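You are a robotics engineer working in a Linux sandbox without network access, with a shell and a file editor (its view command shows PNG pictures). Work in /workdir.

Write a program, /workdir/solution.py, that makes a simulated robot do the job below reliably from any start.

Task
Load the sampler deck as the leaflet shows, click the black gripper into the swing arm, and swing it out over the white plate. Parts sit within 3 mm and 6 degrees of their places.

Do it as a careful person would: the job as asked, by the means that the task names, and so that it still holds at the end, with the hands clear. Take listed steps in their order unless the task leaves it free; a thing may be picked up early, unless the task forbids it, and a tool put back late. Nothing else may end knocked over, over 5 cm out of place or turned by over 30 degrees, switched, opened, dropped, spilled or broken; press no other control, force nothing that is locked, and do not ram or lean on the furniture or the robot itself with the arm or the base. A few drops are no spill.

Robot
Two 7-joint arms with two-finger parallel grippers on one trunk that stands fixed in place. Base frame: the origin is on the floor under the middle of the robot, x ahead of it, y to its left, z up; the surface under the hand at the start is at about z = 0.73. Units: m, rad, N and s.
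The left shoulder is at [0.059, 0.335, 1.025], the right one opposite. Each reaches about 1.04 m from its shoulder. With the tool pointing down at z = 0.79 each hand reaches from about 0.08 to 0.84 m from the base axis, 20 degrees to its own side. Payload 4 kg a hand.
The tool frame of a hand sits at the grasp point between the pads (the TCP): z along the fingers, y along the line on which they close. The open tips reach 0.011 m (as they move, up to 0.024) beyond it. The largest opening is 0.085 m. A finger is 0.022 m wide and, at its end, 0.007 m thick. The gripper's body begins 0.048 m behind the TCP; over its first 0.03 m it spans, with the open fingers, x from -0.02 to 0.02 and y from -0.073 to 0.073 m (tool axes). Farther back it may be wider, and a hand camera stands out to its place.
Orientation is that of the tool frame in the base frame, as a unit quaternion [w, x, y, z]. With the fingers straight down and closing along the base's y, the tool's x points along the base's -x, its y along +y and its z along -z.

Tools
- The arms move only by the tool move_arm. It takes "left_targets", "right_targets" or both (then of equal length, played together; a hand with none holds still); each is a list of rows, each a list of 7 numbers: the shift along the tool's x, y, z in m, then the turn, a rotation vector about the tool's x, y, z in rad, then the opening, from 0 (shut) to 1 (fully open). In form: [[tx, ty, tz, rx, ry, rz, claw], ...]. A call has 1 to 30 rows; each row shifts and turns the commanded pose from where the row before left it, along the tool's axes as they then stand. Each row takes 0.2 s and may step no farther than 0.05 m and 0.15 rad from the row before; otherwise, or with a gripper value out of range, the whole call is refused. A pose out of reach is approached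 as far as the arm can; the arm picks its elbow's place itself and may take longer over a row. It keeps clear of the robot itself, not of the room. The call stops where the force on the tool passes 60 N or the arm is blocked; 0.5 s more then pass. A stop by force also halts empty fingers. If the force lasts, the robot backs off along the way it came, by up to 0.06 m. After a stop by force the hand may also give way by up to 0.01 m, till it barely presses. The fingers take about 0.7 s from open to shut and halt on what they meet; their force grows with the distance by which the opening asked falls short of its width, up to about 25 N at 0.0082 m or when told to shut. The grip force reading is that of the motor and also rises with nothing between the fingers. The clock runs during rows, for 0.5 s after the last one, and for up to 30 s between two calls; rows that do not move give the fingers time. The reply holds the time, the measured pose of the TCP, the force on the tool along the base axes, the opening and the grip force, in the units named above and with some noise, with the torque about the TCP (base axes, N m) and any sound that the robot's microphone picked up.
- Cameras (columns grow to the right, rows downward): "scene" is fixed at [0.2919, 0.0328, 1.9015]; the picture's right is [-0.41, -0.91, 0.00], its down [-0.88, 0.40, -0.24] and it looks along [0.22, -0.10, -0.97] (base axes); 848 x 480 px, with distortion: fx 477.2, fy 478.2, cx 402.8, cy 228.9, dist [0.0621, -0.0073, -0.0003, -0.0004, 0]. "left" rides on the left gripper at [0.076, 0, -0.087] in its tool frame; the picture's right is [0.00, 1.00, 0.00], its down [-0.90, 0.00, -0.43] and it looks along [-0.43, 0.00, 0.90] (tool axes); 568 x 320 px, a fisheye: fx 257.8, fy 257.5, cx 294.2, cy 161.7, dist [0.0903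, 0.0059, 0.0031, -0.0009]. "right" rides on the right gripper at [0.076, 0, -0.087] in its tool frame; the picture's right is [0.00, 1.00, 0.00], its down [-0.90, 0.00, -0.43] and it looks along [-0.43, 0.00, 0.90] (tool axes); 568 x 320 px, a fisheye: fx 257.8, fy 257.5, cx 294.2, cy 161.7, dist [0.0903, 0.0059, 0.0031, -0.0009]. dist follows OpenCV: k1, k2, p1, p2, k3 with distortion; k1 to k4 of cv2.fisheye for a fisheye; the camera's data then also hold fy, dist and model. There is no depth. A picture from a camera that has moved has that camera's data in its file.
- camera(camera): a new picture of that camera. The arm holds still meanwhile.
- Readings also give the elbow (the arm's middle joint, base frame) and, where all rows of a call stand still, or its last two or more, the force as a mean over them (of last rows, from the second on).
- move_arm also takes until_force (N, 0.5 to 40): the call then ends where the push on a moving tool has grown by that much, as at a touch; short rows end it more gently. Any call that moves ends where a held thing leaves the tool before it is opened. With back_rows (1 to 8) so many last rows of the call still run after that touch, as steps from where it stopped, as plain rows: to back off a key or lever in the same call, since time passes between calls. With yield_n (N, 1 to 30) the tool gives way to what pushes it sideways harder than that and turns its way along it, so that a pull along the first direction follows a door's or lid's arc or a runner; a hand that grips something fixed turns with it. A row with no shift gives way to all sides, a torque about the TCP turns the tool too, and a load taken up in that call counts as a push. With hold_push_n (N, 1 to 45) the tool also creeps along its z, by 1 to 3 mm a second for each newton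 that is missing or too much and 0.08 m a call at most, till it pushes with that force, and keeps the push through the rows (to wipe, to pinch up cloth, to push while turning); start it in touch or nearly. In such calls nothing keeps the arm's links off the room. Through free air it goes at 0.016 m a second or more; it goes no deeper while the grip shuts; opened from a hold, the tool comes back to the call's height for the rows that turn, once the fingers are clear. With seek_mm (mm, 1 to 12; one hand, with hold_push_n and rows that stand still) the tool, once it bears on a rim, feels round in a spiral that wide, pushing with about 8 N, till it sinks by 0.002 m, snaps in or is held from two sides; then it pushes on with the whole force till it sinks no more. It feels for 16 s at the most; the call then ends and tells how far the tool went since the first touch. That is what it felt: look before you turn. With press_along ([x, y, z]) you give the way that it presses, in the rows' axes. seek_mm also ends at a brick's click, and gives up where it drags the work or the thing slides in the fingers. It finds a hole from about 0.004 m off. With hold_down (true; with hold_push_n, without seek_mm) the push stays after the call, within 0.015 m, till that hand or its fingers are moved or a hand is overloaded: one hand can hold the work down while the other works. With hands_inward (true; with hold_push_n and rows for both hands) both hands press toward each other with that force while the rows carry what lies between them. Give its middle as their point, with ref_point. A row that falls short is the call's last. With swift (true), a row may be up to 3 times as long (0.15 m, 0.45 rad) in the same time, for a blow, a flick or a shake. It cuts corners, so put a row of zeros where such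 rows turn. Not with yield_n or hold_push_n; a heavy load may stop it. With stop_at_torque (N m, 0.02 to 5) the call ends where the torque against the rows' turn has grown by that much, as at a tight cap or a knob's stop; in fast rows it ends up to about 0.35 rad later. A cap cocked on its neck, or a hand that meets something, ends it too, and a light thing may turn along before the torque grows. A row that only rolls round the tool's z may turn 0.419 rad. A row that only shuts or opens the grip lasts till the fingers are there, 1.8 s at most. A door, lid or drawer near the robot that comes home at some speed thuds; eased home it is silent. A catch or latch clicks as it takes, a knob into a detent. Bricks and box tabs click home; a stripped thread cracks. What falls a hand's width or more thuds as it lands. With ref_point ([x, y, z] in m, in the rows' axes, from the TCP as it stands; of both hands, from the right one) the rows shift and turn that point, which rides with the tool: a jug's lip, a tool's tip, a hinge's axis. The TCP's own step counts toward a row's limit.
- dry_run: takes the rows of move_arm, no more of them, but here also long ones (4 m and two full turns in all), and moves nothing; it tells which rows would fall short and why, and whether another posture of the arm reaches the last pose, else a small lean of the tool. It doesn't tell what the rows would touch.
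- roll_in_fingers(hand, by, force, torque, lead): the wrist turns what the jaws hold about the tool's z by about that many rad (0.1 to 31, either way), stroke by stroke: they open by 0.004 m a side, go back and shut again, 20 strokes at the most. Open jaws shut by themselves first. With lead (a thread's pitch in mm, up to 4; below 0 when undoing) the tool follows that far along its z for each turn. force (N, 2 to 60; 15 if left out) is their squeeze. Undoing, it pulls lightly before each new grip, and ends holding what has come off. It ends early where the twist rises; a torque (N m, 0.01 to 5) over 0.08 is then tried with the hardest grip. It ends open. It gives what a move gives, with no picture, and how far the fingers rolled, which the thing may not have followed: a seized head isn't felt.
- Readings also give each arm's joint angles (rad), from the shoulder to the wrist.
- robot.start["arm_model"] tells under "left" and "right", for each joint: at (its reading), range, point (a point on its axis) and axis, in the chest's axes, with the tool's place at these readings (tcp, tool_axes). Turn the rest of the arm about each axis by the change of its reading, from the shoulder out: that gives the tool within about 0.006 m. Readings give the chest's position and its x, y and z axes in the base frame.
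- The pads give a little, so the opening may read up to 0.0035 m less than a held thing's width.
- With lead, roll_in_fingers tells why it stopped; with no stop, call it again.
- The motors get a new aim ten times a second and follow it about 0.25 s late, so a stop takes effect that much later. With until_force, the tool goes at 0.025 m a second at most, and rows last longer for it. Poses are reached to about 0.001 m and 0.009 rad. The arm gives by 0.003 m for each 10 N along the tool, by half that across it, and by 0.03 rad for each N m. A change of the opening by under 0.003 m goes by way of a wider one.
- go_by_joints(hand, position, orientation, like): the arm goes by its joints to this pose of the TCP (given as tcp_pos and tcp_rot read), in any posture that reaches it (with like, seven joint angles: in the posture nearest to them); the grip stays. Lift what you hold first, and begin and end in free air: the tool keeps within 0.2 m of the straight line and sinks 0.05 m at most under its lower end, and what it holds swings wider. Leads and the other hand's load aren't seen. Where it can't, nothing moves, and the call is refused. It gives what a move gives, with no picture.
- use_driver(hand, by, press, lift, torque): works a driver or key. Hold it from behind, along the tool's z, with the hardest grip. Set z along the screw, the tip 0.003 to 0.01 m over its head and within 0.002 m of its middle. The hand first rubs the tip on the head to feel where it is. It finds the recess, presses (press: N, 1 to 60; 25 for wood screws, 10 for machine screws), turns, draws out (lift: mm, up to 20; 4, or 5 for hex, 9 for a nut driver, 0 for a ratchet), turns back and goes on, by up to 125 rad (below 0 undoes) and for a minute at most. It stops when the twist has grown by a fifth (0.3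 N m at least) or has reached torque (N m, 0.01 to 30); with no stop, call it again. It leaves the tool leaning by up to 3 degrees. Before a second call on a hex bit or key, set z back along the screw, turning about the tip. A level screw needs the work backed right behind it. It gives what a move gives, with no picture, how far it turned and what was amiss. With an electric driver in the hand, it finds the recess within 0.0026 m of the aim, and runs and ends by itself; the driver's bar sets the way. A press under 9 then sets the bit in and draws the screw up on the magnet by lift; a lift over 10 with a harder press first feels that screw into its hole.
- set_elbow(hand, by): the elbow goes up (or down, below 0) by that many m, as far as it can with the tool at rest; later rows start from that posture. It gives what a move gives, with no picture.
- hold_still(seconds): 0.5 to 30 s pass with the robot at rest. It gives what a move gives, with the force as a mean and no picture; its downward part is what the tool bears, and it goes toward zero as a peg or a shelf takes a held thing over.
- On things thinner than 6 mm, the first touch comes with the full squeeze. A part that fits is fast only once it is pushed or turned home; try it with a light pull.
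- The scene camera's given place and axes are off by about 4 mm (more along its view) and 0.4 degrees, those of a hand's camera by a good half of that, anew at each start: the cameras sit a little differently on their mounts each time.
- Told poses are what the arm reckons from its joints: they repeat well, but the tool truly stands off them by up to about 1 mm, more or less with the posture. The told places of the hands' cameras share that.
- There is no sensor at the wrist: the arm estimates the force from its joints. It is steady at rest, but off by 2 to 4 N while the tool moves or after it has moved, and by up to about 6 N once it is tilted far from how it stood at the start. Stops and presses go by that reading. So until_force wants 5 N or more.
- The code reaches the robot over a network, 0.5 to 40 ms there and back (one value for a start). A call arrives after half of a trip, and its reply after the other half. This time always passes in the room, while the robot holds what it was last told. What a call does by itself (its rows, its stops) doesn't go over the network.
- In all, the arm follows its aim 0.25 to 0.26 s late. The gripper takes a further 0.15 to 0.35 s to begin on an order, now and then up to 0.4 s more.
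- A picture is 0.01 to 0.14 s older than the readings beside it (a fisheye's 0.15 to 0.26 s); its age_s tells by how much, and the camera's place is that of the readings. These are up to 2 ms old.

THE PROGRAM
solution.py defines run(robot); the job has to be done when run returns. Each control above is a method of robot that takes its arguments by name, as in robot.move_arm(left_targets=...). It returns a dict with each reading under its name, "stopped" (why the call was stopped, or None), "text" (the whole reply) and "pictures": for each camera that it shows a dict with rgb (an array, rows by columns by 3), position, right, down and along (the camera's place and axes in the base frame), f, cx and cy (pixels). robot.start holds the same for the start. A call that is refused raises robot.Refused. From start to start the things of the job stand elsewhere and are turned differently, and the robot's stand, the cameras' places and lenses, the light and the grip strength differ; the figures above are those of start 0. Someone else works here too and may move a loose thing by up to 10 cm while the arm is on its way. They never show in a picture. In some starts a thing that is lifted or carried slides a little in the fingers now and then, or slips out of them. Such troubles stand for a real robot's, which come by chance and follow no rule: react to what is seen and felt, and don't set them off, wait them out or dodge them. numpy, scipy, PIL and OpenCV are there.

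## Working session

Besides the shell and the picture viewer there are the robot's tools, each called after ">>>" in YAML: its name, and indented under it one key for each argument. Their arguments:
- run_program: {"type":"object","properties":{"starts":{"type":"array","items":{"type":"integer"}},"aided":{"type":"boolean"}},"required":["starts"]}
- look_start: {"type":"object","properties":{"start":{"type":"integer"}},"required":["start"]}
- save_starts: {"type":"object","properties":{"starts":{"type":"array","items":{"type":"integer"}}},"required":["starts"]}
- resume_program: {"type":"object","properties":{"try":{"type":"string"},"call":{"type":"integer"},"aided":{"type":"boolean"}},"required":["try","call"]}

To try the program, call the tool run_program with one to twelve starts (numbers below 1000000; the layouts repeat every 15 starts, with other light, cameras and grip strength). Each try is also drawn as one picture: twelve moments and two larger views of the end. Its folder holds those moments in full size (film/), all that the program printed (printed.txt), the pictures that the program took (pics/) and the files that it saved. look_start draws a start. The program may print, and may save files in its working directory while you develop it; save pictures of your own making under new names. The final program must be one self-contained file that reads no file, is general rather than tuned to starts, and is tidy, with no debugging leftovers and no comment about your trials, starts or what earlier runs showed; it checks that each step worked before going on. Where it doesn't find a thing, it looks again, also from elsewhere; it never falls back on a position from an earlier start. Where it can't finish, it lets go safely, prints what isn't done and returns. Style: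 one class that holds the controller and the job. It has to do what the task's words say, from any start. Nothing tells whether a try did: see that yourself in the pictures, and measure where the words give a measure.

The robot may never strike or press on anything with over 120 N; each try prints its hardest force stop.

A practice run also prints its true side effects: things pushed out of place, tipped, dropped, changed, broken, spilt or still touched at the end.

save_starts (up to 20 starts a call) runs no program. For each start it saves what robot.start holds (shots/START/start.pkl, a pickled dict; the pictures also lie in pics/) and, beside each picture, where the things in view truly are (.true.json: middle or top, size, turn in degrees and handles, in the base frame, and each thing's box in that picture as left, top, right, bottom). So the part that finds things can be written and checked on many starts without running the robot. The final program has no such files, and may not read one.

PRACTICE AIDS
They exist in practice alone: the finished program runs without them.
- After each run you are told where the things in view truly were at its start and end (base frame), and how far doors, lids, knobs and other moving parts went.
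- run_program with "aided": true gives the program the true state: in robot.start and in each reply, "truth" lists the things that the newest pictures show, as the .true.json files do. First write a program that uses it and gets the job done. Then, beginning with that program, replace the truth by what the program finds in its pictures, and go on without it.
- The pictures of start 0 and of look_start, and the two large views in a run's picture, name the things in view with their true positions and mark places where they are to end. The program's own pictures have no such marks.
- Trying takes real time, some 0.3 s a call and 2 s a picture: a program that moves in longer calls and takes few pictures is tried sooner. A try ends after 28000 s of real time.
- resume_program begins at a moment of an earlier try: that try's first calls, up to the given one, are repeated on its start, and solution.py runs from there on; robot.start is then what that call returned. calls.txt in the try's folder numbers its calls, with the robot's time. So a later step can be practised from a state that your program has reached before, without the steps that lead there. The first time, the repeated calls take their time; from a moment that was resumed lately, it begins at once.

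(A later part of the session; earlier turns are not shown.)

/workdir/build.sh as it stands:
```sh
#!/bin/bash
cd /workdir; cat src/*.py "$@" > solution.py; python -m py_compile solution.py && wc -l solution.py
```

```bash
cd /workdir && cat src/50_robot.py
```

```text
# ---------------------------------------------------------------- the job

class Unfinished(Exception):
    """A step of the job can't be done."""


class Setback(Exception):
    """An attempt went wrong and has to be made anew."""


class DeckLoader:
    """Finds the parts, loads the sampler deck, mounts the gripper and swings it over the plate."""

    def __init__(self, robot):
        self.robot = robot
        self.station = {hand: np.array([0, 0, 0, side * (np.pi - robot.start[hand + "_joint angles"][6]), 0, 0])
                        for hand, side in SIDE.items()}
        self.opening = {hand: OPEN for hand in SIDE}
        self.mount = {hand: np.eye(4) for hand in SIDE}
        self.white = {hand: np.ones(3) for hand in SIDE}
        self.handicap = {hand: 0.0 for hand in SIDE}
        self.poses = {}
        self.seated = []
        self.heard = ""
        self.load = None
        self.note(robot.start)

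    # ------------------------------------------------------------ moving

    def note(self, reply):
        self.reply = reply
        self.heard += str(reply.get("heard", ""))
        for hand in SIDE:
            self.station[hand] = pose_station(told_tool(reply, hand), self.station[hand][3])

    def tool(self, hand):
        return station_pose(self.station[hand])

    def station_for(self, hand, pose):
        return pose_station(pose, self.station[hand][3])

    def move(self, paths, still=0, step=0.047, **options):
        """Leads hands through lists of stations, then rests for some rows. Tells whether nothing stopped them."""
        tracks = {hand: interpolate([self.station[hand], *path], step) for hand, path in paths.items()}
        count = max(map(len, tracks.values())) + still
        tracks = {hand: [self.station[hand], *track, *[track[-1]] * (count - len(track))] for hand, track in tracks.items()}
        for first in range(0, count, 30):
            pieces = {hand: track[first:first + 31] for hand, track in tracks.items()}
            rows = {hand + "_targets": tool_rows(piece, self.opening[hand]) for hand, piece in pieces.items()}
            reply = self.robot.move_arm(**rows, **options)
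            arrived = not reply["stopped"]
            for hand, piece in pieces.items():
                misses = [pose_distance(station_pose(station), told_tool(reply, hand)) for station in piece]
                self.station[hand] = piece[np.argmin(misses)]
                arrived = arrived and misses[-1] < 0.02
            self.note(reply)
            if not arrived:
                return False
        return True

    def press(self, hand, station, step):
        """Moves gently to a station; one stop may be noise in the force, a second one is a touch."""
        return any(self.move({hand: [station]}, step=step, until_force=force) for force in (8, 10))

    def set_fingers(self, hand, opening):
        self.opening[hand] = opening
        self.move({hand: []}, still=6)

    def travel(self, hand, goal, still=SETTLE):
        """Leads a hand, with what it holds, round all known things to a station."""
        sag = posture(hand, self.station[hand]).elbow - self.reply[hand + "_elbow"][2]
        if sag > 0.025 and not self.load:
            self.note(self.robot.set_elbow(hand=hand, by=float(sag)))
        points = hand_points(round(max(self.opening[hand], self.reply[hand + "_opening"]), 3))[::2]
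        if self.load:
            outline = self.load.part.points
            points = np.r_[points, apply(inverse(self.load.hold), np.r_[outline, outline - (0, 0, 0.008)])]
        path = route(hand, self.station[hand], goal, points, self.solids() + [TABLE_TOP])
        if path is None or not self.move({hand: path}, still):
            self.handicap[hand] += 1
            raise Setback("the way was barred")

    def park(self, hand):
        station = np.array([0.41, 0.56 * SIDE[hand], 1.0, np.pi * SIDE[hand], 0, 0])
        if np.linalg.norm(self.station[hand] - station) > 0.05:
            self.travel(hand, station, still=0)

    def let_go(self, hand, opening):
        """Opens the fingers and draws them back."""
        self.load = None
        self.set_fingers(hand, opening)
        self.move({hand: [within_reach(hand, self.station_for(hand, backed(self.tool(hand))))]}, SETTLE, 0.02)

    # ------------------------------------------------------------ looking

    def view_of(self, hand, picture):
        view = make_view(picture, hand, self.tool(hand), self.reply[hand + "_opening"])
        view.pose, view.white = view.told @ self.mount[hand], self.white[hand]
        return view

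    def look(self, hand):
        return self.view_of(hand, self.robot.camera(camera=hand)["pictures"][hand])

    def look_with_both(self, left, right):
        self.move({"left": [left], "right": [right]}, still=SETTLE)
        return [self.look(hand) for hand in SIDE]

    def look_around(self, point, distance=0.3):
        """Pictures of a place from three sides, taken by the hand that is nearer."""
        hand = "left" if point[1] > 0 else "right"
        self.park(OTHER[hand])
        self.opening[hand] = OPEN
        views = []
        for yaw, lean_x, lean_y in ((115, 10, 0), (180, 0, 0), (245, 10, 0)):
            with suppress(Setback):
                self.travel(hand, viewpoint(hand, point, distance, SIDE[hand] * yaw, lean_x, lean_y))
            views.append(self.look(hand))
        return views

    def survey(self, turn=0):
        """Pictures of the whole table, with both hands turned by some degrees from their usual way."""
        views = []
        for x, y, lean in ((-0.19, 0.13, 0), (0, 0.13, 20), (0.17, 0.13, 35), (0.17, -0.09, 35), (0, -0.09, 20),
                           (-0.19, -0.09, 0)):
            views += self.look_with_both(*(viewpoint(hand, self.on_deck((x, y + 0.24 * side, 0)), 0.38, (180 + turn) * side, lean)
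                                           for hand, side in SIDE.items()))
        return views

    def on_deck(self, points):
        return apply(self.poses["deck"], points)

    def solids(self, *without):
        """The solids of everything known, except the named things."""
        things = [(model, self.poses["deck"] @ pose) for model, pose in FIXTURES]
        things += [(MODELS[name], pose) for name, pose in self.poses.items() if name not in without]
        return [solid for thing in things for solid in placed_solids(*thing)]

    def goal(self, name):
        return self.poses[PARTS[name].base] @ PARTS[name].place

    def register(self, view, others=()):
        """Corrects a view by the deck and what is seated on it; returns the correction."""
        fixed = scene([(MODELS[name], self.poses[name]) for name in ("deck", "swing arm", *self.seated)])
        fit = fit_pose([view], fixed, np.eye(4), (0.001,) * 3 + (0.004,) * 3, (4, 2.5, 1.5), others, axes=view.tool)
        correction = inverse(fit.pose)
        view.pose, view.tool = correction @ view.pose, correction @ view.tool
        return correction

    # ------------------------------------------------------------ finding things

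    def find_deck(self):
        views = [self.view_of(hand, self.robot.start["pictures"][hand]) for hand in SIDE]
        for x, y in ((0.6, 0.0), (0.6, 0.15), (0.6, -0.15), (0.45, 0.0), (None, None)):
            guesses = search(views, DECK, np.eye(4), (0.6, 0), (0.35, 0.55), np.radians(np.arange(-21, 22, 1.5)), 3, 0.003)
            fits = [fit_pose(views, DECK, guess.pose, (0.01, 0.01, 0, 0, 0, 0.03)) for guess in guesses]
            best = max(fits, key=lambda fit: fit.agreement, default=None)
            if best and best.agreement > 0.38:
                self.poses["deck"] = best.pose
                return
            if x is not None:
                views = self.look_with_both(*(viewpoint(hand, (x, y + 0.15 * side, TABLE), 0.42, 180 * side, 15)
                                              for hand, side in SIDE.items()))
        raise Unfinished("the deck was not found")

    def calibrate(self, views):
        """Fits the deck's place and the way both cameras sit on their mounts to all the pictures at once."""
        start = self.poses["deck"]

        def unpack(x):
            return start @ flat(x[0], x[1], 0, x[2]), {"left": frame(x[3:6], x[6:9]), "right": frame(x[9:12], x[12:])}

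        def errors(x):
            deck, mount = unpack(x)
            return np.concatenate([edge_errors(match, deck, match.view.told @ mount[match.view.hand]) for match in matches])

        x = np.zeros(15)
        sigma = np.array([0.01, 0.01, 0.03] + 2 * ([0.002] * 3 + [0.004] * 3))
        for reach in (7, 5, 3, 2, 1.5):
            matches = [m for m in (match_edges(view, DECK, self.poses["deck"], reach) for view in views) if m]
            x = robust_solve(errors, np.concatenate([match.weight for match in matches]), x, sigma, 0.6 * reach)
            self.poses["deck"], self.mount = unpack(x)
            for view in views:
                view.pose = view.told @ self.mount[view.hand]
        table = self.on_deck([(x, y, 0) for x in np.arange(-0.3, 0.13, 0.02) for y in np.arange(-0.42, 0.45, 0.02)
                              if abs(x) > 0.12 or abs(y) > 0.19])
        for hand in SIDE:
            self.white[hand] = white_balance([view for view in views if view.hand == hand], table)
        for view in views:
            view.white = self.white[view.hand]

    def find_leaflet(self, views):
        feet = search(views, LEAFLET, np.eye(4), self.on_deck((0.18, -0.05, 0))[:2], (0.07, 0.12),
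                      np.radians(np.arange(-12, 13, 1.5)), 1, 0.003)
        for foot in feet:
            near = nearest_views(views, foot.pose, 8)
            fits = [fit_pose(near, LEAFLET, foot.pose @ flat(0, y), (0.005, 0.02, 0, 0, 0, 0.02), (9, 5, 2.5, 1.5))
                    for y in np.arange(-0.135, 0.14, 0.015)]
            self.poses["leaflet"] = max(fits, key=lambda fit: fit.agreement).pose

    def find_swing_arm(self, views):
        """Finds the angle of the swing arm, by the gripper too once that is in it."""
        pivot = self.poses["deck"] @ flat(*PIVOT, 0, -np.pi / 2)
        mounted = "black gripper" in self.seated
        model = scene([(SWING_ARM, np.eye(4))] + [(MODELS["black gripper"], PARTS["black gripper"].place)] * mounted)
        near, others = nearest_views(views, pivot, 6), self.solids("swing arm", *["black gripper"] * mounted)
        fits = [fit_pose(near, model, pivot @ flat(0, 0, 0, -angle), (0, 0, 0, 0, 0, 0.1), others=others)
                for angle in np.radians(np.arange(0, 91, 5))]
        self.poses["swing arm"] = max(fits, key=lambda fit: fit.agreement).pose
        if mounted:
            self.poses["black gripper"] = self.goal("black gripper")

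    def find_parts(self, views):
        """Looks for the parts that are not yet known, standing anywhere on the table."""
        for name in SEARCH_ORDER:
            if name not in self.poses:
                fit = locate(views, PARTS[name], self.on_deck((0.02, 0.02, 0))[:2], (0.38, 0.52), self.solids())
                self.log("note", name, "found %.2f" % fit.merit)
                if fit.merit > FOUND:
                    self.poses[name] = fit.pose

    def find_all(self):
        self.find_deck()
        views = []
        for yaw, lean in ((90, -15), (270, 15)):
            views += self.look_with_both(viewpoint("left", self.on_deck((-0.04, 0.15, 0)), 0.3, yaw, 10, lean),
                                         viewpoint("right", self.on_deck((-0.04, -0.15, 0)), 0.3, yaw - 360, 10, lean))
        views += self.survey()
        self.calibrate(views)
        self.find_leaflet(views)
        self.find_swing_arm(views)
        self.find_parts(views)
        for turn in (50, -50):
            if not set(PARTS) <= set(self.poses):
                self.find_parts(self.survey(turn))
        missing = [name for name in PARTS if name not in self.poses]
        if missing:
            raise Unfinished("not found: " + ", ".join(missing))

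    def find_astray(self, name, views, centre, span):
        """Looks for a part on its place, then standing or lying on the table or the deck."""
        part, others = PARTS[name], self.solids()
        best = fit_resting(nearest_views(views, self.goal(name)), part, self.goal(name), self.solids("deck"))
        for rest in resting_ways(part):
            for level in (0, DECK_TOP):
                if best.merit < SURE:
                    fit = locate(views, part, centre, span, others, moved(rest, (0, 0, level)))
                    if fit.merit > 0:
                        loose = fit_resting(nearest_views(views, fit.pose), part, fit.pose, self.solids("deck"), 0.06)
                        best = best_of([best, loose if loose.merit > fit.merit + 0.1 else fit])
        self.log("astray", name, best)
        if best.merit > FOUND:
            self.poses[name] = best.pose
        return name in self.poses

    def find_again(self, name, last):
        """Looks for a part round the place where it was last, then all over the table."""
        self.poses.pop(name, None)
        if self.find_astray(name, self.look_around((*last[:2], TABLE)), last[:2], (0.17, 0.17)):
            return
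        for turn in (0, 50):
            for hand in SIDE:
                self.park(hand)
            if self.find_astray(name, self.survey(turn), self.on_deck((0.02, 0.02, 0))[:2], (0.38, 0.52)):
                return
        raise Unfinished(f"the {name} was lost")
```

```bash
cd /workdir && cat src/55_job.py dev/hooks.py
```

```text
    # ------------------------------------------------------------ handling a part

    def take(self, name, plan):
        """Goes to a part, looks at it once more from close by, grips it and lifts it."""
        part, hand, pose = PARTS[name], plan.hand, self.poses[name]
        self.park(OTHER[hand])
        self.opening[hand] = plan.take.opening
        self.travel(hand, hand_station(hand, backed(pose @ plan.take.turn @ plan.hold)))
        view, others = self.look(hand), self.solids(name, "deck")
        yaw = 0.03 * (not part.round or pose[2, 2] < 0.99)
        fit = judged([view], part, fit_pose([view], part.model, pose, (0.003, 0.003, 0, 0, 0, yaw), others=others), others)
        self.log("take", name, fit, pose)
        if fit.merit < FOUND:
            raise Setback("it is not where it was")
        self.poses[name] = fit.pose
        tool = fit.pose @ plan.take.turn @ plan.hold
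        self.move({hand: [self.station_for(hand, backed(tool, 0.055))]}, step=0.01)
        if not self.press(hand, self.station_for(hand, tool), 0.005):
            raise Setback("the fingers met something")
        self.set_fingers(hand, 0)
        self.log("grip", name)
        if abs(self.reply[hand + "_opening"] - plan.grip.width + 0.0005) > 0.0035:
            raise Setback("the grip has the wrong width")
        view = self.look(hand)
        fit = fit_held(view, part, plan.grip, plan.hold, (0.0015, 0.001, 0.0005, 0.004, 0.004, 0.006), (4, 2.5, 1.5))
        self.log("held", name, fit, view.tool @ inverse(plan.hold), view.tool)
        if fit.merit < FAINT:
            raise Setback("it is not in the fingers as it should be")
        self.load = Record(name=name, part=part, hand=hand, grip=plan.grip, hold=fit.hold, merit=fit.merit)
        del self.poses[name]
        self.lift(HOVER + (part.depth if fit.pose[2, 3] > 0 and pose[2, 3] > TABLE + 0.005 else 0.007))

    def lift(self, height):
        hand = self.load.hand
        self.move({hand: [shifted(self.station[hand], (0, 0, height))]}, step=0.012)
        self.check_grip()

    def gripping(self):
        return self.load and self.reply[self.load.hand + "_opening"] > self.load.grip.width - 0.005

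    def check_grip(self):
        if not self.gripping():
            raise Setback("it slipped out of the fingers")

    def look_at_load(self):
        """Sees how the load sits in the fingers and the tool stands to the deck; returns the correction of poses."""
        load = self.load
        self.check_grip()
        view = self.look(load.hand)
        fit = follow_held(view, load)
        self.log("held", load.name, fit, view.tool @ inverse(load.hold), view.tool)
        if fit.merit < 0.4 * load.merit:
            raise Setback("it is not seen in the fingers")
        load.hold = fit.hold
        return self.register(view, placed_solids(load.part.model, fit.pose))

    def carry(self, goal, leave):
        """Brings the load over a goal and lines it up; returns the station that seats it and the way to leave it."""
        load, hand = self.load, self.load.hand
        up = (0, 0, load.part.depth + HOVER)
        tool = goal @ leave.turn @ load.hold
        for _ in range(5):
            hover = hand_station(hand, moved(tool, up))
            if np.linalg.norm(hover - self.station[hand]) > 0.3 or np.linalg.norm((hover - self.station[hand])[:2]) > 0.02:
                self.travel(hand, hover)
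            else:
                self.move({hand: [hover]}, SETTLE, 0.01)
            planned = load.hold
            correction = self.look_at_load()
            if pose_distance(planned, load.hold) > 0.006 and crowding([goal @ leave.turn @ load.hold], leave.opening,
                                                                      self.solids() + [TABLE_TOP]) == np.inf:
                leave = best_end(load.part, [goal], load.hold, load.grip.width, self.solids() + [TABLE_TOP], [hand]).get(hand)
                if not leave:
                    raise Setback("it has turned too far in the fingers")
            tool = inverse(correction) @ goal @ leave.turn @ load.hold
            change = hand_station(hand, moved(tool, up)) - self.station[hand]
            self.log("align", load.name, change, correction, Record(tool=self.tool(hand)))
            if np.linalg.norm(change[:2]) < 0.004 and change[2] < HOVER - 0.004 and np.linalg.norm(change[3:]) < 0.03:
                return self.station_for(hand, tool), leave
        raise Setback("it does not stay still in the fingers")

    def lower(self, station, goal):
        """Lowers the load to its seat; tells whether it went in rather than stopping on a rim."""
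        load, hand = self.load, self.load.hand
        self.move({hand: [shifted(station, (0, 0, load.part.depth + 0.005))]}, 2, 0.01)
        self.press(hand, shifted(station, (0, 0, -0.001)), 0.002)
        self.log("seat", load.name, self.station[hand] - station)
        allowed = max(0.003, load.part.depth - 0.009)
        if self.station[hand][2] - station[2] < allowed:
            return True
        self.move({hand: []}, still=SETTLE)
        correction = self.look_at_load()
        return (correction @ self.tool(hand) @ inverse(load.hold))[2, 3] - goal[2, 3] < allowed

    def click_in(self):
        """Pushes the gripper's peg home; tells whether the catch has taken, by its sound or by a light pull."""
        hand = self.load.hand
        for force in (14, 20, 28):
            if not self.heard:
                self.move({hand: [shifted(self.station[hand], (0, 0, -0.007))]}, step=0.001, until_force=force)
                self.log("grip", "click")
        return "snap" in self.heard or not self.move({hand: [shifted(self.station[hand], (0, 0, 0.008))]}, step=0.001, until_force=7)

    def put(self, goal, leave, final):
        """Carries the load to a goal and leaves it there; after a jam it tries again a little to the side."""
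        load = self.load
        for nudge in ((0, 0), (0, 0), (1, 0), (-1, 0), (0, 1), (0, -1)):
            station, leave = self.carry(goal, leave)
            self.heard = ""
            if self.lower(shifted(station, 0.0013 * np.r_[nudge, 0]), goal):
                if not final or load.part.base != "swing arm" or self.click_in():
                    self.poses[load.name] = goal
                    self.let_go(load.hand, leave.opening)
                    return
            self.lift(max(station[2] + load.part.depth + HOVER - self.station[load.hand][2], 0))
        raise Setback("it jams")

    def put_aside(self):
        """Stands the load on a free spot of the table; failing that, lowers it where it is till it touches."""
        load, hand = self.load, self.load.hand
        spots = [spot @ flat(0, 0, 0, yaw) for spot in free_spots(load.part, self.poses["deck"], self.solids())
                 for yaw in ([0] if load.part.round else [0, 0.7, -0.7])]
        leave = best_end(load.part, spots, load.hold, load.grip.width, self.solids() + [TABLE_TOP], [hand]).get(hand)
        with suppress(Setback):
            if leave:
                self.lift(load.part.depth)
                self.travel(hand, hand_station(hand, moved(leave.pose @ leave.turn @ load.hold, (0, 0, 0.05))))
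        if self.gripping():
            self.press(hand, np.r_[self.station[hand][:2], TABLE + 0.026, self.station[hand][3:]], 0.003)

    def withdraw(self, hand):
        """Leaves a hand empty and clear of the work after a setback; returns where it was."""
        if self.gripping():
            self.put_aside()
        last = self.station[hand][:3]
        self.let_go(hand, self.opening[hand] or min(self.reply[hand + "_opening"] + 0.012, OPEN))
        return last

    def in_place(self, name, views):
        """Tells whether the pictures show a part on its place."""
        part, goal = PARTS[name], self.goal(name)
        others = self.solids(name, "deck", "plate cover")
        fit = fit_resting(views, part, goal, others, 0.02)
        self.log("inspect", name, fit, goal)
        if fit.merit < FAINT or misplacement(part, fit.pose, goal) > SEATED:
            return False
        self.poses[name] = fit_pose(views, part.model, goal, (0.001, 0.001, 0, 0, 0, 0.01 * (not part.round)), (3, 1.5), others).pose
        return True

    def bring(self, name):
        """One go at bringing a part to its place, or to a spot on the way; tells whether it is on its place."""
        part = PARTS[name]
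        plan = plan_transfer(part, self.poses[name], self.goal(name), self.poses["deck"], self.solids(name), self.handicap)
        if not plan.hand:
            raise Unfinished(f"the {name} can't be gripped where it is")
        self.log("plan", name, plan)
        try:
            self.take(name, plan)
            self.put(plan.leave.pose, plan.leave, plan.final)
            if not plan.final:
                return False
            view = self.look(plan.hand)
            self.register(view, placed_solids(part.model, self.goal(name)))
            if self.in_place(name, [view]):
                return True
            last = self.goal(name)[:3, 3]
        except Setback as setback:
            self.log("note", name, "SETBACK", setback)
            last = self.withdraw(plan.hand)
            last = self.poses[name][:3, 3] if name in self.poses else last
        self.find_again(name, last)
        if misplacement(part, self.poses[name], self.goal(name)) > SEATED:
            return False
        self.poses[name] = facing(part, self.poses[name], self.goal(name))
        return part.base != "swing arm" or "snap" in self.heard

    def install(self, name):
        self.handicap = {hand: 0.0 for hand in SIDE}
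        if not any(self.bring(name) for _ in range(7)):
            raise Unfinished(f"the {name} would not go to its place")
        self.seated.append(name)

    # ------------------------------------------------------------ the steps

    def misplaced_parts(self):
        """Looks the deck over; returns the seated parts that are not on their places."""
        views = self.look_around(self.on_deck((-0.01, -0.02, 0.04)))
        self.find_swing_arm(views)
        for view in views:
            self.register(view)
        return [name for name in self.seated if not self.in_place(name, views)]

    def load_deck(self):
        for name in PARTS:
            if PARTS[name].base == "swing arm":
                self.put_right()
            self.install(name)

    def put_right(self):
        for name in self.misplaced_parts():
            self.seated.remove(name)
            self.find_again(name, self.goal(name)[:3, 3])
            if misplacement(PARTS[name], self.poses[name], self.goal(name)) > SEATED:
                self.install(name)
            else:
                self.poses[name] = facing(PARTS[name], self.poses[name], self.goal(name))
                self.seated.append(name)

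    def swing_left(self):
        """The angle by which the swing arm has yet to turn to stand over the plate."""
        return wrap(heading(self.poses["deck"]) + np.pi - heading(self.poses["swing arm"]))

    def swing(self):
        """Takes the swing arm by its beam and leads it round to its stop."""
        arm, angle = self.poses["swing arm"], self.swing_left()
        carried = scene([(MODELS[name], self.poses[name]) for name in ("swing arm", "black gripper")]).solids
        plan = plan_swing(arm, angle - 0.015, self.solids("swing arm", "black gripper"), carried, self.handicap)
        if plan.cost == np.inf:
            raise Unfinished("the swing arm can't be gripped")
        hand = plan.hand
        self.log("note", "swing", plan.cost, hand)
        try:
            self.park(OTHER[hand])
            self.opening[hand] = BEAM_OPENING
            self.travel(hand, hand_station(hand, backed(plan.poses[0])))
            back = inverse(self.register(self.look(hand)))
            stations = [hand_station(hand, back @ pose) for pose in plan.poses]
            if not self.press(hand, stations[0], 0.005):
                raise Setback("the fingers met something")
            self.set_fingers(hand, 0)
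            self.log("grip", "swing")
            if abs(self.reply[hand + "_opening"] - BEAM_GRIPS[0].width) < 0.004:
                self.move({hand: stations[1:]}, 2, until_force=25)
                self.log("grip", "swing")
                self.poses["swing arm"] = self.tool(hand) @ inverse(back @ plan.poses[0]) @ arm
                self.poses["black gripper"] = self.goal("black gripper")
        except Setback as setback:
            self.log("note", "swing", "SETBACK", setback)
        self.let_go(hand, BEAM_OPENING)

    def swing_out(self):
        """Swings the arm over the plate and looks everything over."""
        for _ in range(3):
            self.swing()
            misplaced = self.misplaced_parts()
            self.log("note", "swing left", np.degrees(self.swing_left()))
            if misplaced:
                self.seated = [name for name in self.seated if name not in misplaced]
                raise Unfinished("parts have left their places")
            if abs(self.swing_left()) < 0.02:
                return
        raise Unfinished("the swing arm would not go over the plate")

    def finish(self):
        """Lets go of what is still held and takes both hands clear."""
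        with suppress(Setback, self.robot.Refused):
            if self.load:
                self.withdraw(self.load.hand)
        for hand in SIDE if "deck" in self.poses else ():
            with suppress(Setback, self.robot.Refused):
                self.park(hand)

    def run(self):
        try:
            self.find_all()
            self.load_deck()
            self.swing_out()
            print("The deck is loaded and the gripper is swung out over the plate.")
        except (Unfinished, Setback, self.robot.Refused) as trouble:
            left = [name for name in PARTS if name not in self.seated]
            if "swing arm" not in self.poses or abs(self.swing_left()) >= 0.02:
                left.append("swinging the arm out")
            print(f"Stopped: {trouble}. Not done: {', '.join(left)}.")
        self.finish()

    def log(self, *a):
        pass


def run(robot):
    DeckLoader(robot).run()


import pickle, time, traceback
def _mm(x): return np.round(np.asarray(x)*1000,1).tolist()
def _diff(a,b,axes=None):
    R=np.eye(3) if axes is None else axes[:3,:3]; o=b[:3,3] if axes is None else axes[:3,3]; d=a@inverse(b)
    return f"{_mm(R.T@(apply(d,o)-o))} {np.round(np.degrees(R.T@Rotation.from_matrix(d[:3,:3]).as_rotvec()),1).tolist()}"
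_TN=lambda n:{'black gripper':'plate gripper'}.get(n,n.replace(' tube',' cryo tube'))
class Dev(DeckLoader):
    def __init__(s,robot):
        s.f=open('log.txt','w'); s.j=open('joints.txt','w'); s.n=0; s.hand='left'; s.truth={}; s.fresh={}; s.calls=0; s.extra=None
        class R:
            start=robot.start; Refused=robot.Refused
            def __getattr__(_,k):
                def call(**kw):
                    r=getattr(robot,k)(**kw); s.calls+=1
                    if r.get('truth') is not None and k=='camera':
                        s.fresh={t['name']:t for t in r['truth']}; s.truth.update(s.fresh)
                    if r.get('stopped') and 'as much as was asked' not in r['stopped']: s.say('    STOP',r['stopped'][:200])
                    if r.get('heard'): s.say('    HEARD',r['heard'])
                    odd=[x[:230] for x in r['text'].split('\n') if any(w in x.lower() for w in('sound','reach','sank','heard'))]
                    if odd and k!='dry_run': s.say('   ',k,odd)
                    if 'left_joint angles' in r: print(s.calls,k,*(x for h in SIDE for x in (r[h+'_tcp_pos'],r[h+'_joint angles'],r[h+'_elbow'])),file=s.j,flush=True)
                    return r
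                return call
        super().__init__(R())
    def say(s,*a): print(f"[{s.calls} {s.reply['time_s']:.0f}s]",*a,file=s.f,flush=True)
    def look(s,hand):
        v=super().look(hand); s.n+=1; s.hand=hand
        pickle.dump(dict(view={k:x for k,x in vars(v).items() if k!='image'},poses=s.poses,seated=s.seated,truth=s.truth,fresh=s.fresh,extra=s.extra),open(f'v{s.n:03}.pkl','wb')); return v
    def true(s,name,pose,axes=None):
        t=s.fresh.get(_TN(name))
        if not t: return ''
        c=PARTS[name].model.corners; c=apply(pose,(c.min(0)+c.max(0))/2); R=np.eye(3) if axes is None else axes[:3,:3]
        return f"TRUE-est {np.round((t['centre']-c)@R*1000).astype(int).tolist()} tilt {t['tilt']}"
    def log(s,kind,name,*a):
        h=s.hand; r=s.reply; F=f"F{r[h+'_wrist_force']} op{r[h+'_opening']} g{r[h+'_grip_force']}"
        if kind=='plan':
            p=a[0]; s.extra=(name,vars(p.grip),p.hold); s.say('=====',name,p.hand,'w',p.grip.width,'turn',round(np.degrees(p.grip.turn)),'lean %.0f cost %.1f'%(np.degrees(np.arccos(np.clip(-p.hold[2,2],-1,1)))*np.sign(p.hold[2,0]),p.cost),_mm([p.take.opening,p.leave.opening]))
        elif kind in('take','held','inspect'): s.say(kind,name[:9] if kind=='inspect' else '',f'v{s.n}',_diff(a[0].pose,*a[1:]),'agr %.2f m %.2f n%d'%(a[0].agreement,getattr(a[0],'merit',-1),a[0].count),s.true(name,a[0].pose,*a[2:]))
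        elif kind=='astray': f=a[0]; s.say(kind,name,'m %.2f'%f.merit,_mm(f.pose[:3,3]),'up %.2f'%f.pose[2,2],s.true(name,f.pose))
        elif kind=='grip': s.say(kind,F)
        elif kind=='align': s.say(kind,_mm(a[0]),'reg',_diff(a[1]@a[2].tool,a[2].tool))
        elif kind=='seat': s.say(kind,_mm(a[0]),F)
        else: s.say(kind,name,*a)
def run(robot):
    d=Dev(robot)
    try: d.run()
    except Exception: print(traceback.format_exc()[-400:]); d.say(traceback.format_exc()[-900:])
```

```bash
cd /workdir && ./build.sh dev/hooks.py && nproc && df -h /workdir | tail -1 && du -sh runs
```

```text
1483 solution.py
2
/dev/vda        252G  2.9G   79G   4% /
1.3G	runs
```

>>> run_program:
  starts: [1,4]
  aided: true

```text
start 1: the program ran to its end; ended at 523 s after 284 calls; force stops 0; side effects: none; picture: runs/015_start1/film.png
truly, at the start (base frame, m): tip rack middle [0.568, 0.345, 0.757], turned -164.0 degrees; tube block middle [0.638, 0.2, 0.745], turned 90.0 degrees; blue trough middle [0.66, 0.336, 0.751], turned -174.0 degrees; orange trough middle [0.391, 0.046, 0.751], turned 6.0 degrees; assay plate middle [0.667, -0.288, 0.739], turned -89.0 degrees; plate cover middle [0.428, -0.356, 0.741], turned 142.0 degrees; dye vial middle [0.445, -0.114, 0.761], turned 0.0 degrees; waste cup middle [0.786, -0.314, 0.757], turned -100.0 degrees; red cryo tube middle [0.732, 0.382, 0.762], turned 159.0 degrees; yellow cryo tube middle [0.829, 0.224, 0.762], turned -14.0 degrees; green cryo tube middle [0.716, -0.073, 0.762], turned 163.0 degrees; purple cryo tube middle [0.716, 0.092, 0.762], turned -14.0 degrees; plate gripper middle [0.349, -0.14, 0.782], turned -140.0 degrees; swing arm middle [0.655, -0.15, 0.849], turned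 to 0.0 degrees (shut 0.0, open 90.0); cryo tube stand middle [0.74, 0.275, 0.742], turned -90.0 degrees; blue fitting middle [0.361, 0.568, 0.736], turned 0.0 degrees
truly, at the end (base frame, m): tip rack middle [0.545, 0.125, 0.769], turned -90.0 degrees; tube block middle [0.545, 0.056, 0.757], turned 90.0 degrees; blue trough middle [0.545, 0.001, 0.763], turned -90.0 degrees; orange trough middle [0.545, -0.052, 0.763], turned 90.0 degrees; assay plate middle [0.545, -0.125, 0.751], turned 90.0 degrees; plate cover middle [0.546, -0.125, 0.763], turned -90.0 degrees; dye vial middle [0.647, 0.03, 0.773], turned -135.0 degrees; waste cup middle [0.646, 0.115, 0.769], turned -85.0 degrees; red cryo tube middle [0.504, 0.056, 0.778], turned 98.0 degrees; yellow cryo tube middle [0.532, 0.056, 0.778], turned 32.0 degrees; green cryo tube middle [0.559, 0.056, 0.778], turned 163.0 degrees; purple cryo tube middle [0.586, 0.056, 0.778], turned 76.0 degrees; plate gripper middle [0.56, -0.125, 0.832], turned 0.0 degrees; green fitting middle [0.398, 0.58, 0.736], turned 0.0 degrees; blue fitting middle [0.361, 0.568, 0.736], turned 0.0 degrees; roller middle [0.495, -0.535, 0.742], turned -90.0 degrees
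truly, parts that move: swing arm turns from 0 (shut) to 90 (open) degrees: 0 at the start, 0 to 90 on the way, 90 at the end
The deck is loaded and the gripper is swung out over the plate.

start 4: the program ran to its end; ended at 461 s after 246 calls; force stops 0; side effects: none; picture: runs/015_start4/film.png
truly, at the start (base frame, m): tip rack middle [0.595, 0.398, 0.757], turned 5.0 degrees; tube block middle [0.439, 0.052, 0.745], turned 104.0 degrees; blue trough middle [0.762, 0.142, 0.751], turned -171.0 degrees; orange trough middle [0.451, 0.257, 0.751], turned -169.0 degrees; assay plate middle [0.723, -0.374, 0.739], turned -148.0 degrees; plate cover middle [0.672, -0.257, 0.741], turned -85.0 degrees; dye vial middle [0.597, -0.333, 0.761], turned 6.0 degrees; waste cup middle [0.831, -0.305, 0.757], turned 79.0 degrees; red cryo tube middle [0.64, 0.207, 0.762], turned -97.0 degrees; yellow cryo tube middle [0.722, 0.388, 0.762], turned 88.0 degrees; green cryo tube middle [0.669, 0.333, 0.762], turned -142.0 degrees; purple cryo tube middle [0.882, 0.226, 0.762], turned -64.0 degrees; plate gripper middle [0.494, -0.353, 0.782], turned -146.0 degrees; swing arm middle [0.705, -0.15, 0.849], turned to 0.0 degrees (shut 0.0, open 90.0); cryo tube stand middle [0.79, 0.275, 0.742], turned -90.0 degrees; roller middle [0.545, -0.451, 0.742], turned -90.0 degrees
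truly, at the end (base frame, m): tip rack middle [0.595, 0.125, 0.769], turned 90.0 degrees; tube block middle [0.595, 0.056, 0.757], turned -90.0 degrees; blue trough middle [0.595, 0.0, 0.763], turned -90.0 degrees; orange trough middle [0.595, -0.052, 0.763], turned 90.0 degrees; assay plate middle [0.595, -0.124, 0.751], turned -90.0 degrees; plate cover middle [0.596, -0.124, 0.763], turned -90.0 degrees; dye vial middle [0.697, 0.031, 0.773], turned -8.0 degrees; waste cup middle [0.697, 0.115, 0.77], turned 94.0 degrees; red cryo tube middle [0.554, 0.056, 0.778], turned 8.0 degrees; yellow cryo tube middle [0.582, 0.056, 0.778], turned 88.0 degrees; green cryo tube middle [0.608, 0.056, 0.778], turned -51.0 degrees; purple cryo tube middle [0.635, 0.056, 0.778], turned -138.0 degrees; plate gripper middle [0.61, -0.125, 0.832], turned 0.0 degrees; blue fitting middle [0.411, 0.568, 0.736], turned 0.0 degrees; yellow fitting middle [0.374, 0.58, 0.736], turned 0.0 degrees; green fitting middle [0.448, 0.58, 0.736], turned 0.0 degrees
truly, parts that move: swing arm turns from 0 (shut) to 90 (open) degrees: 0 at the start, 0 to 90 on the way, 90 at the end
The deck is loaded and the gripper is swung out over the plate.
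```

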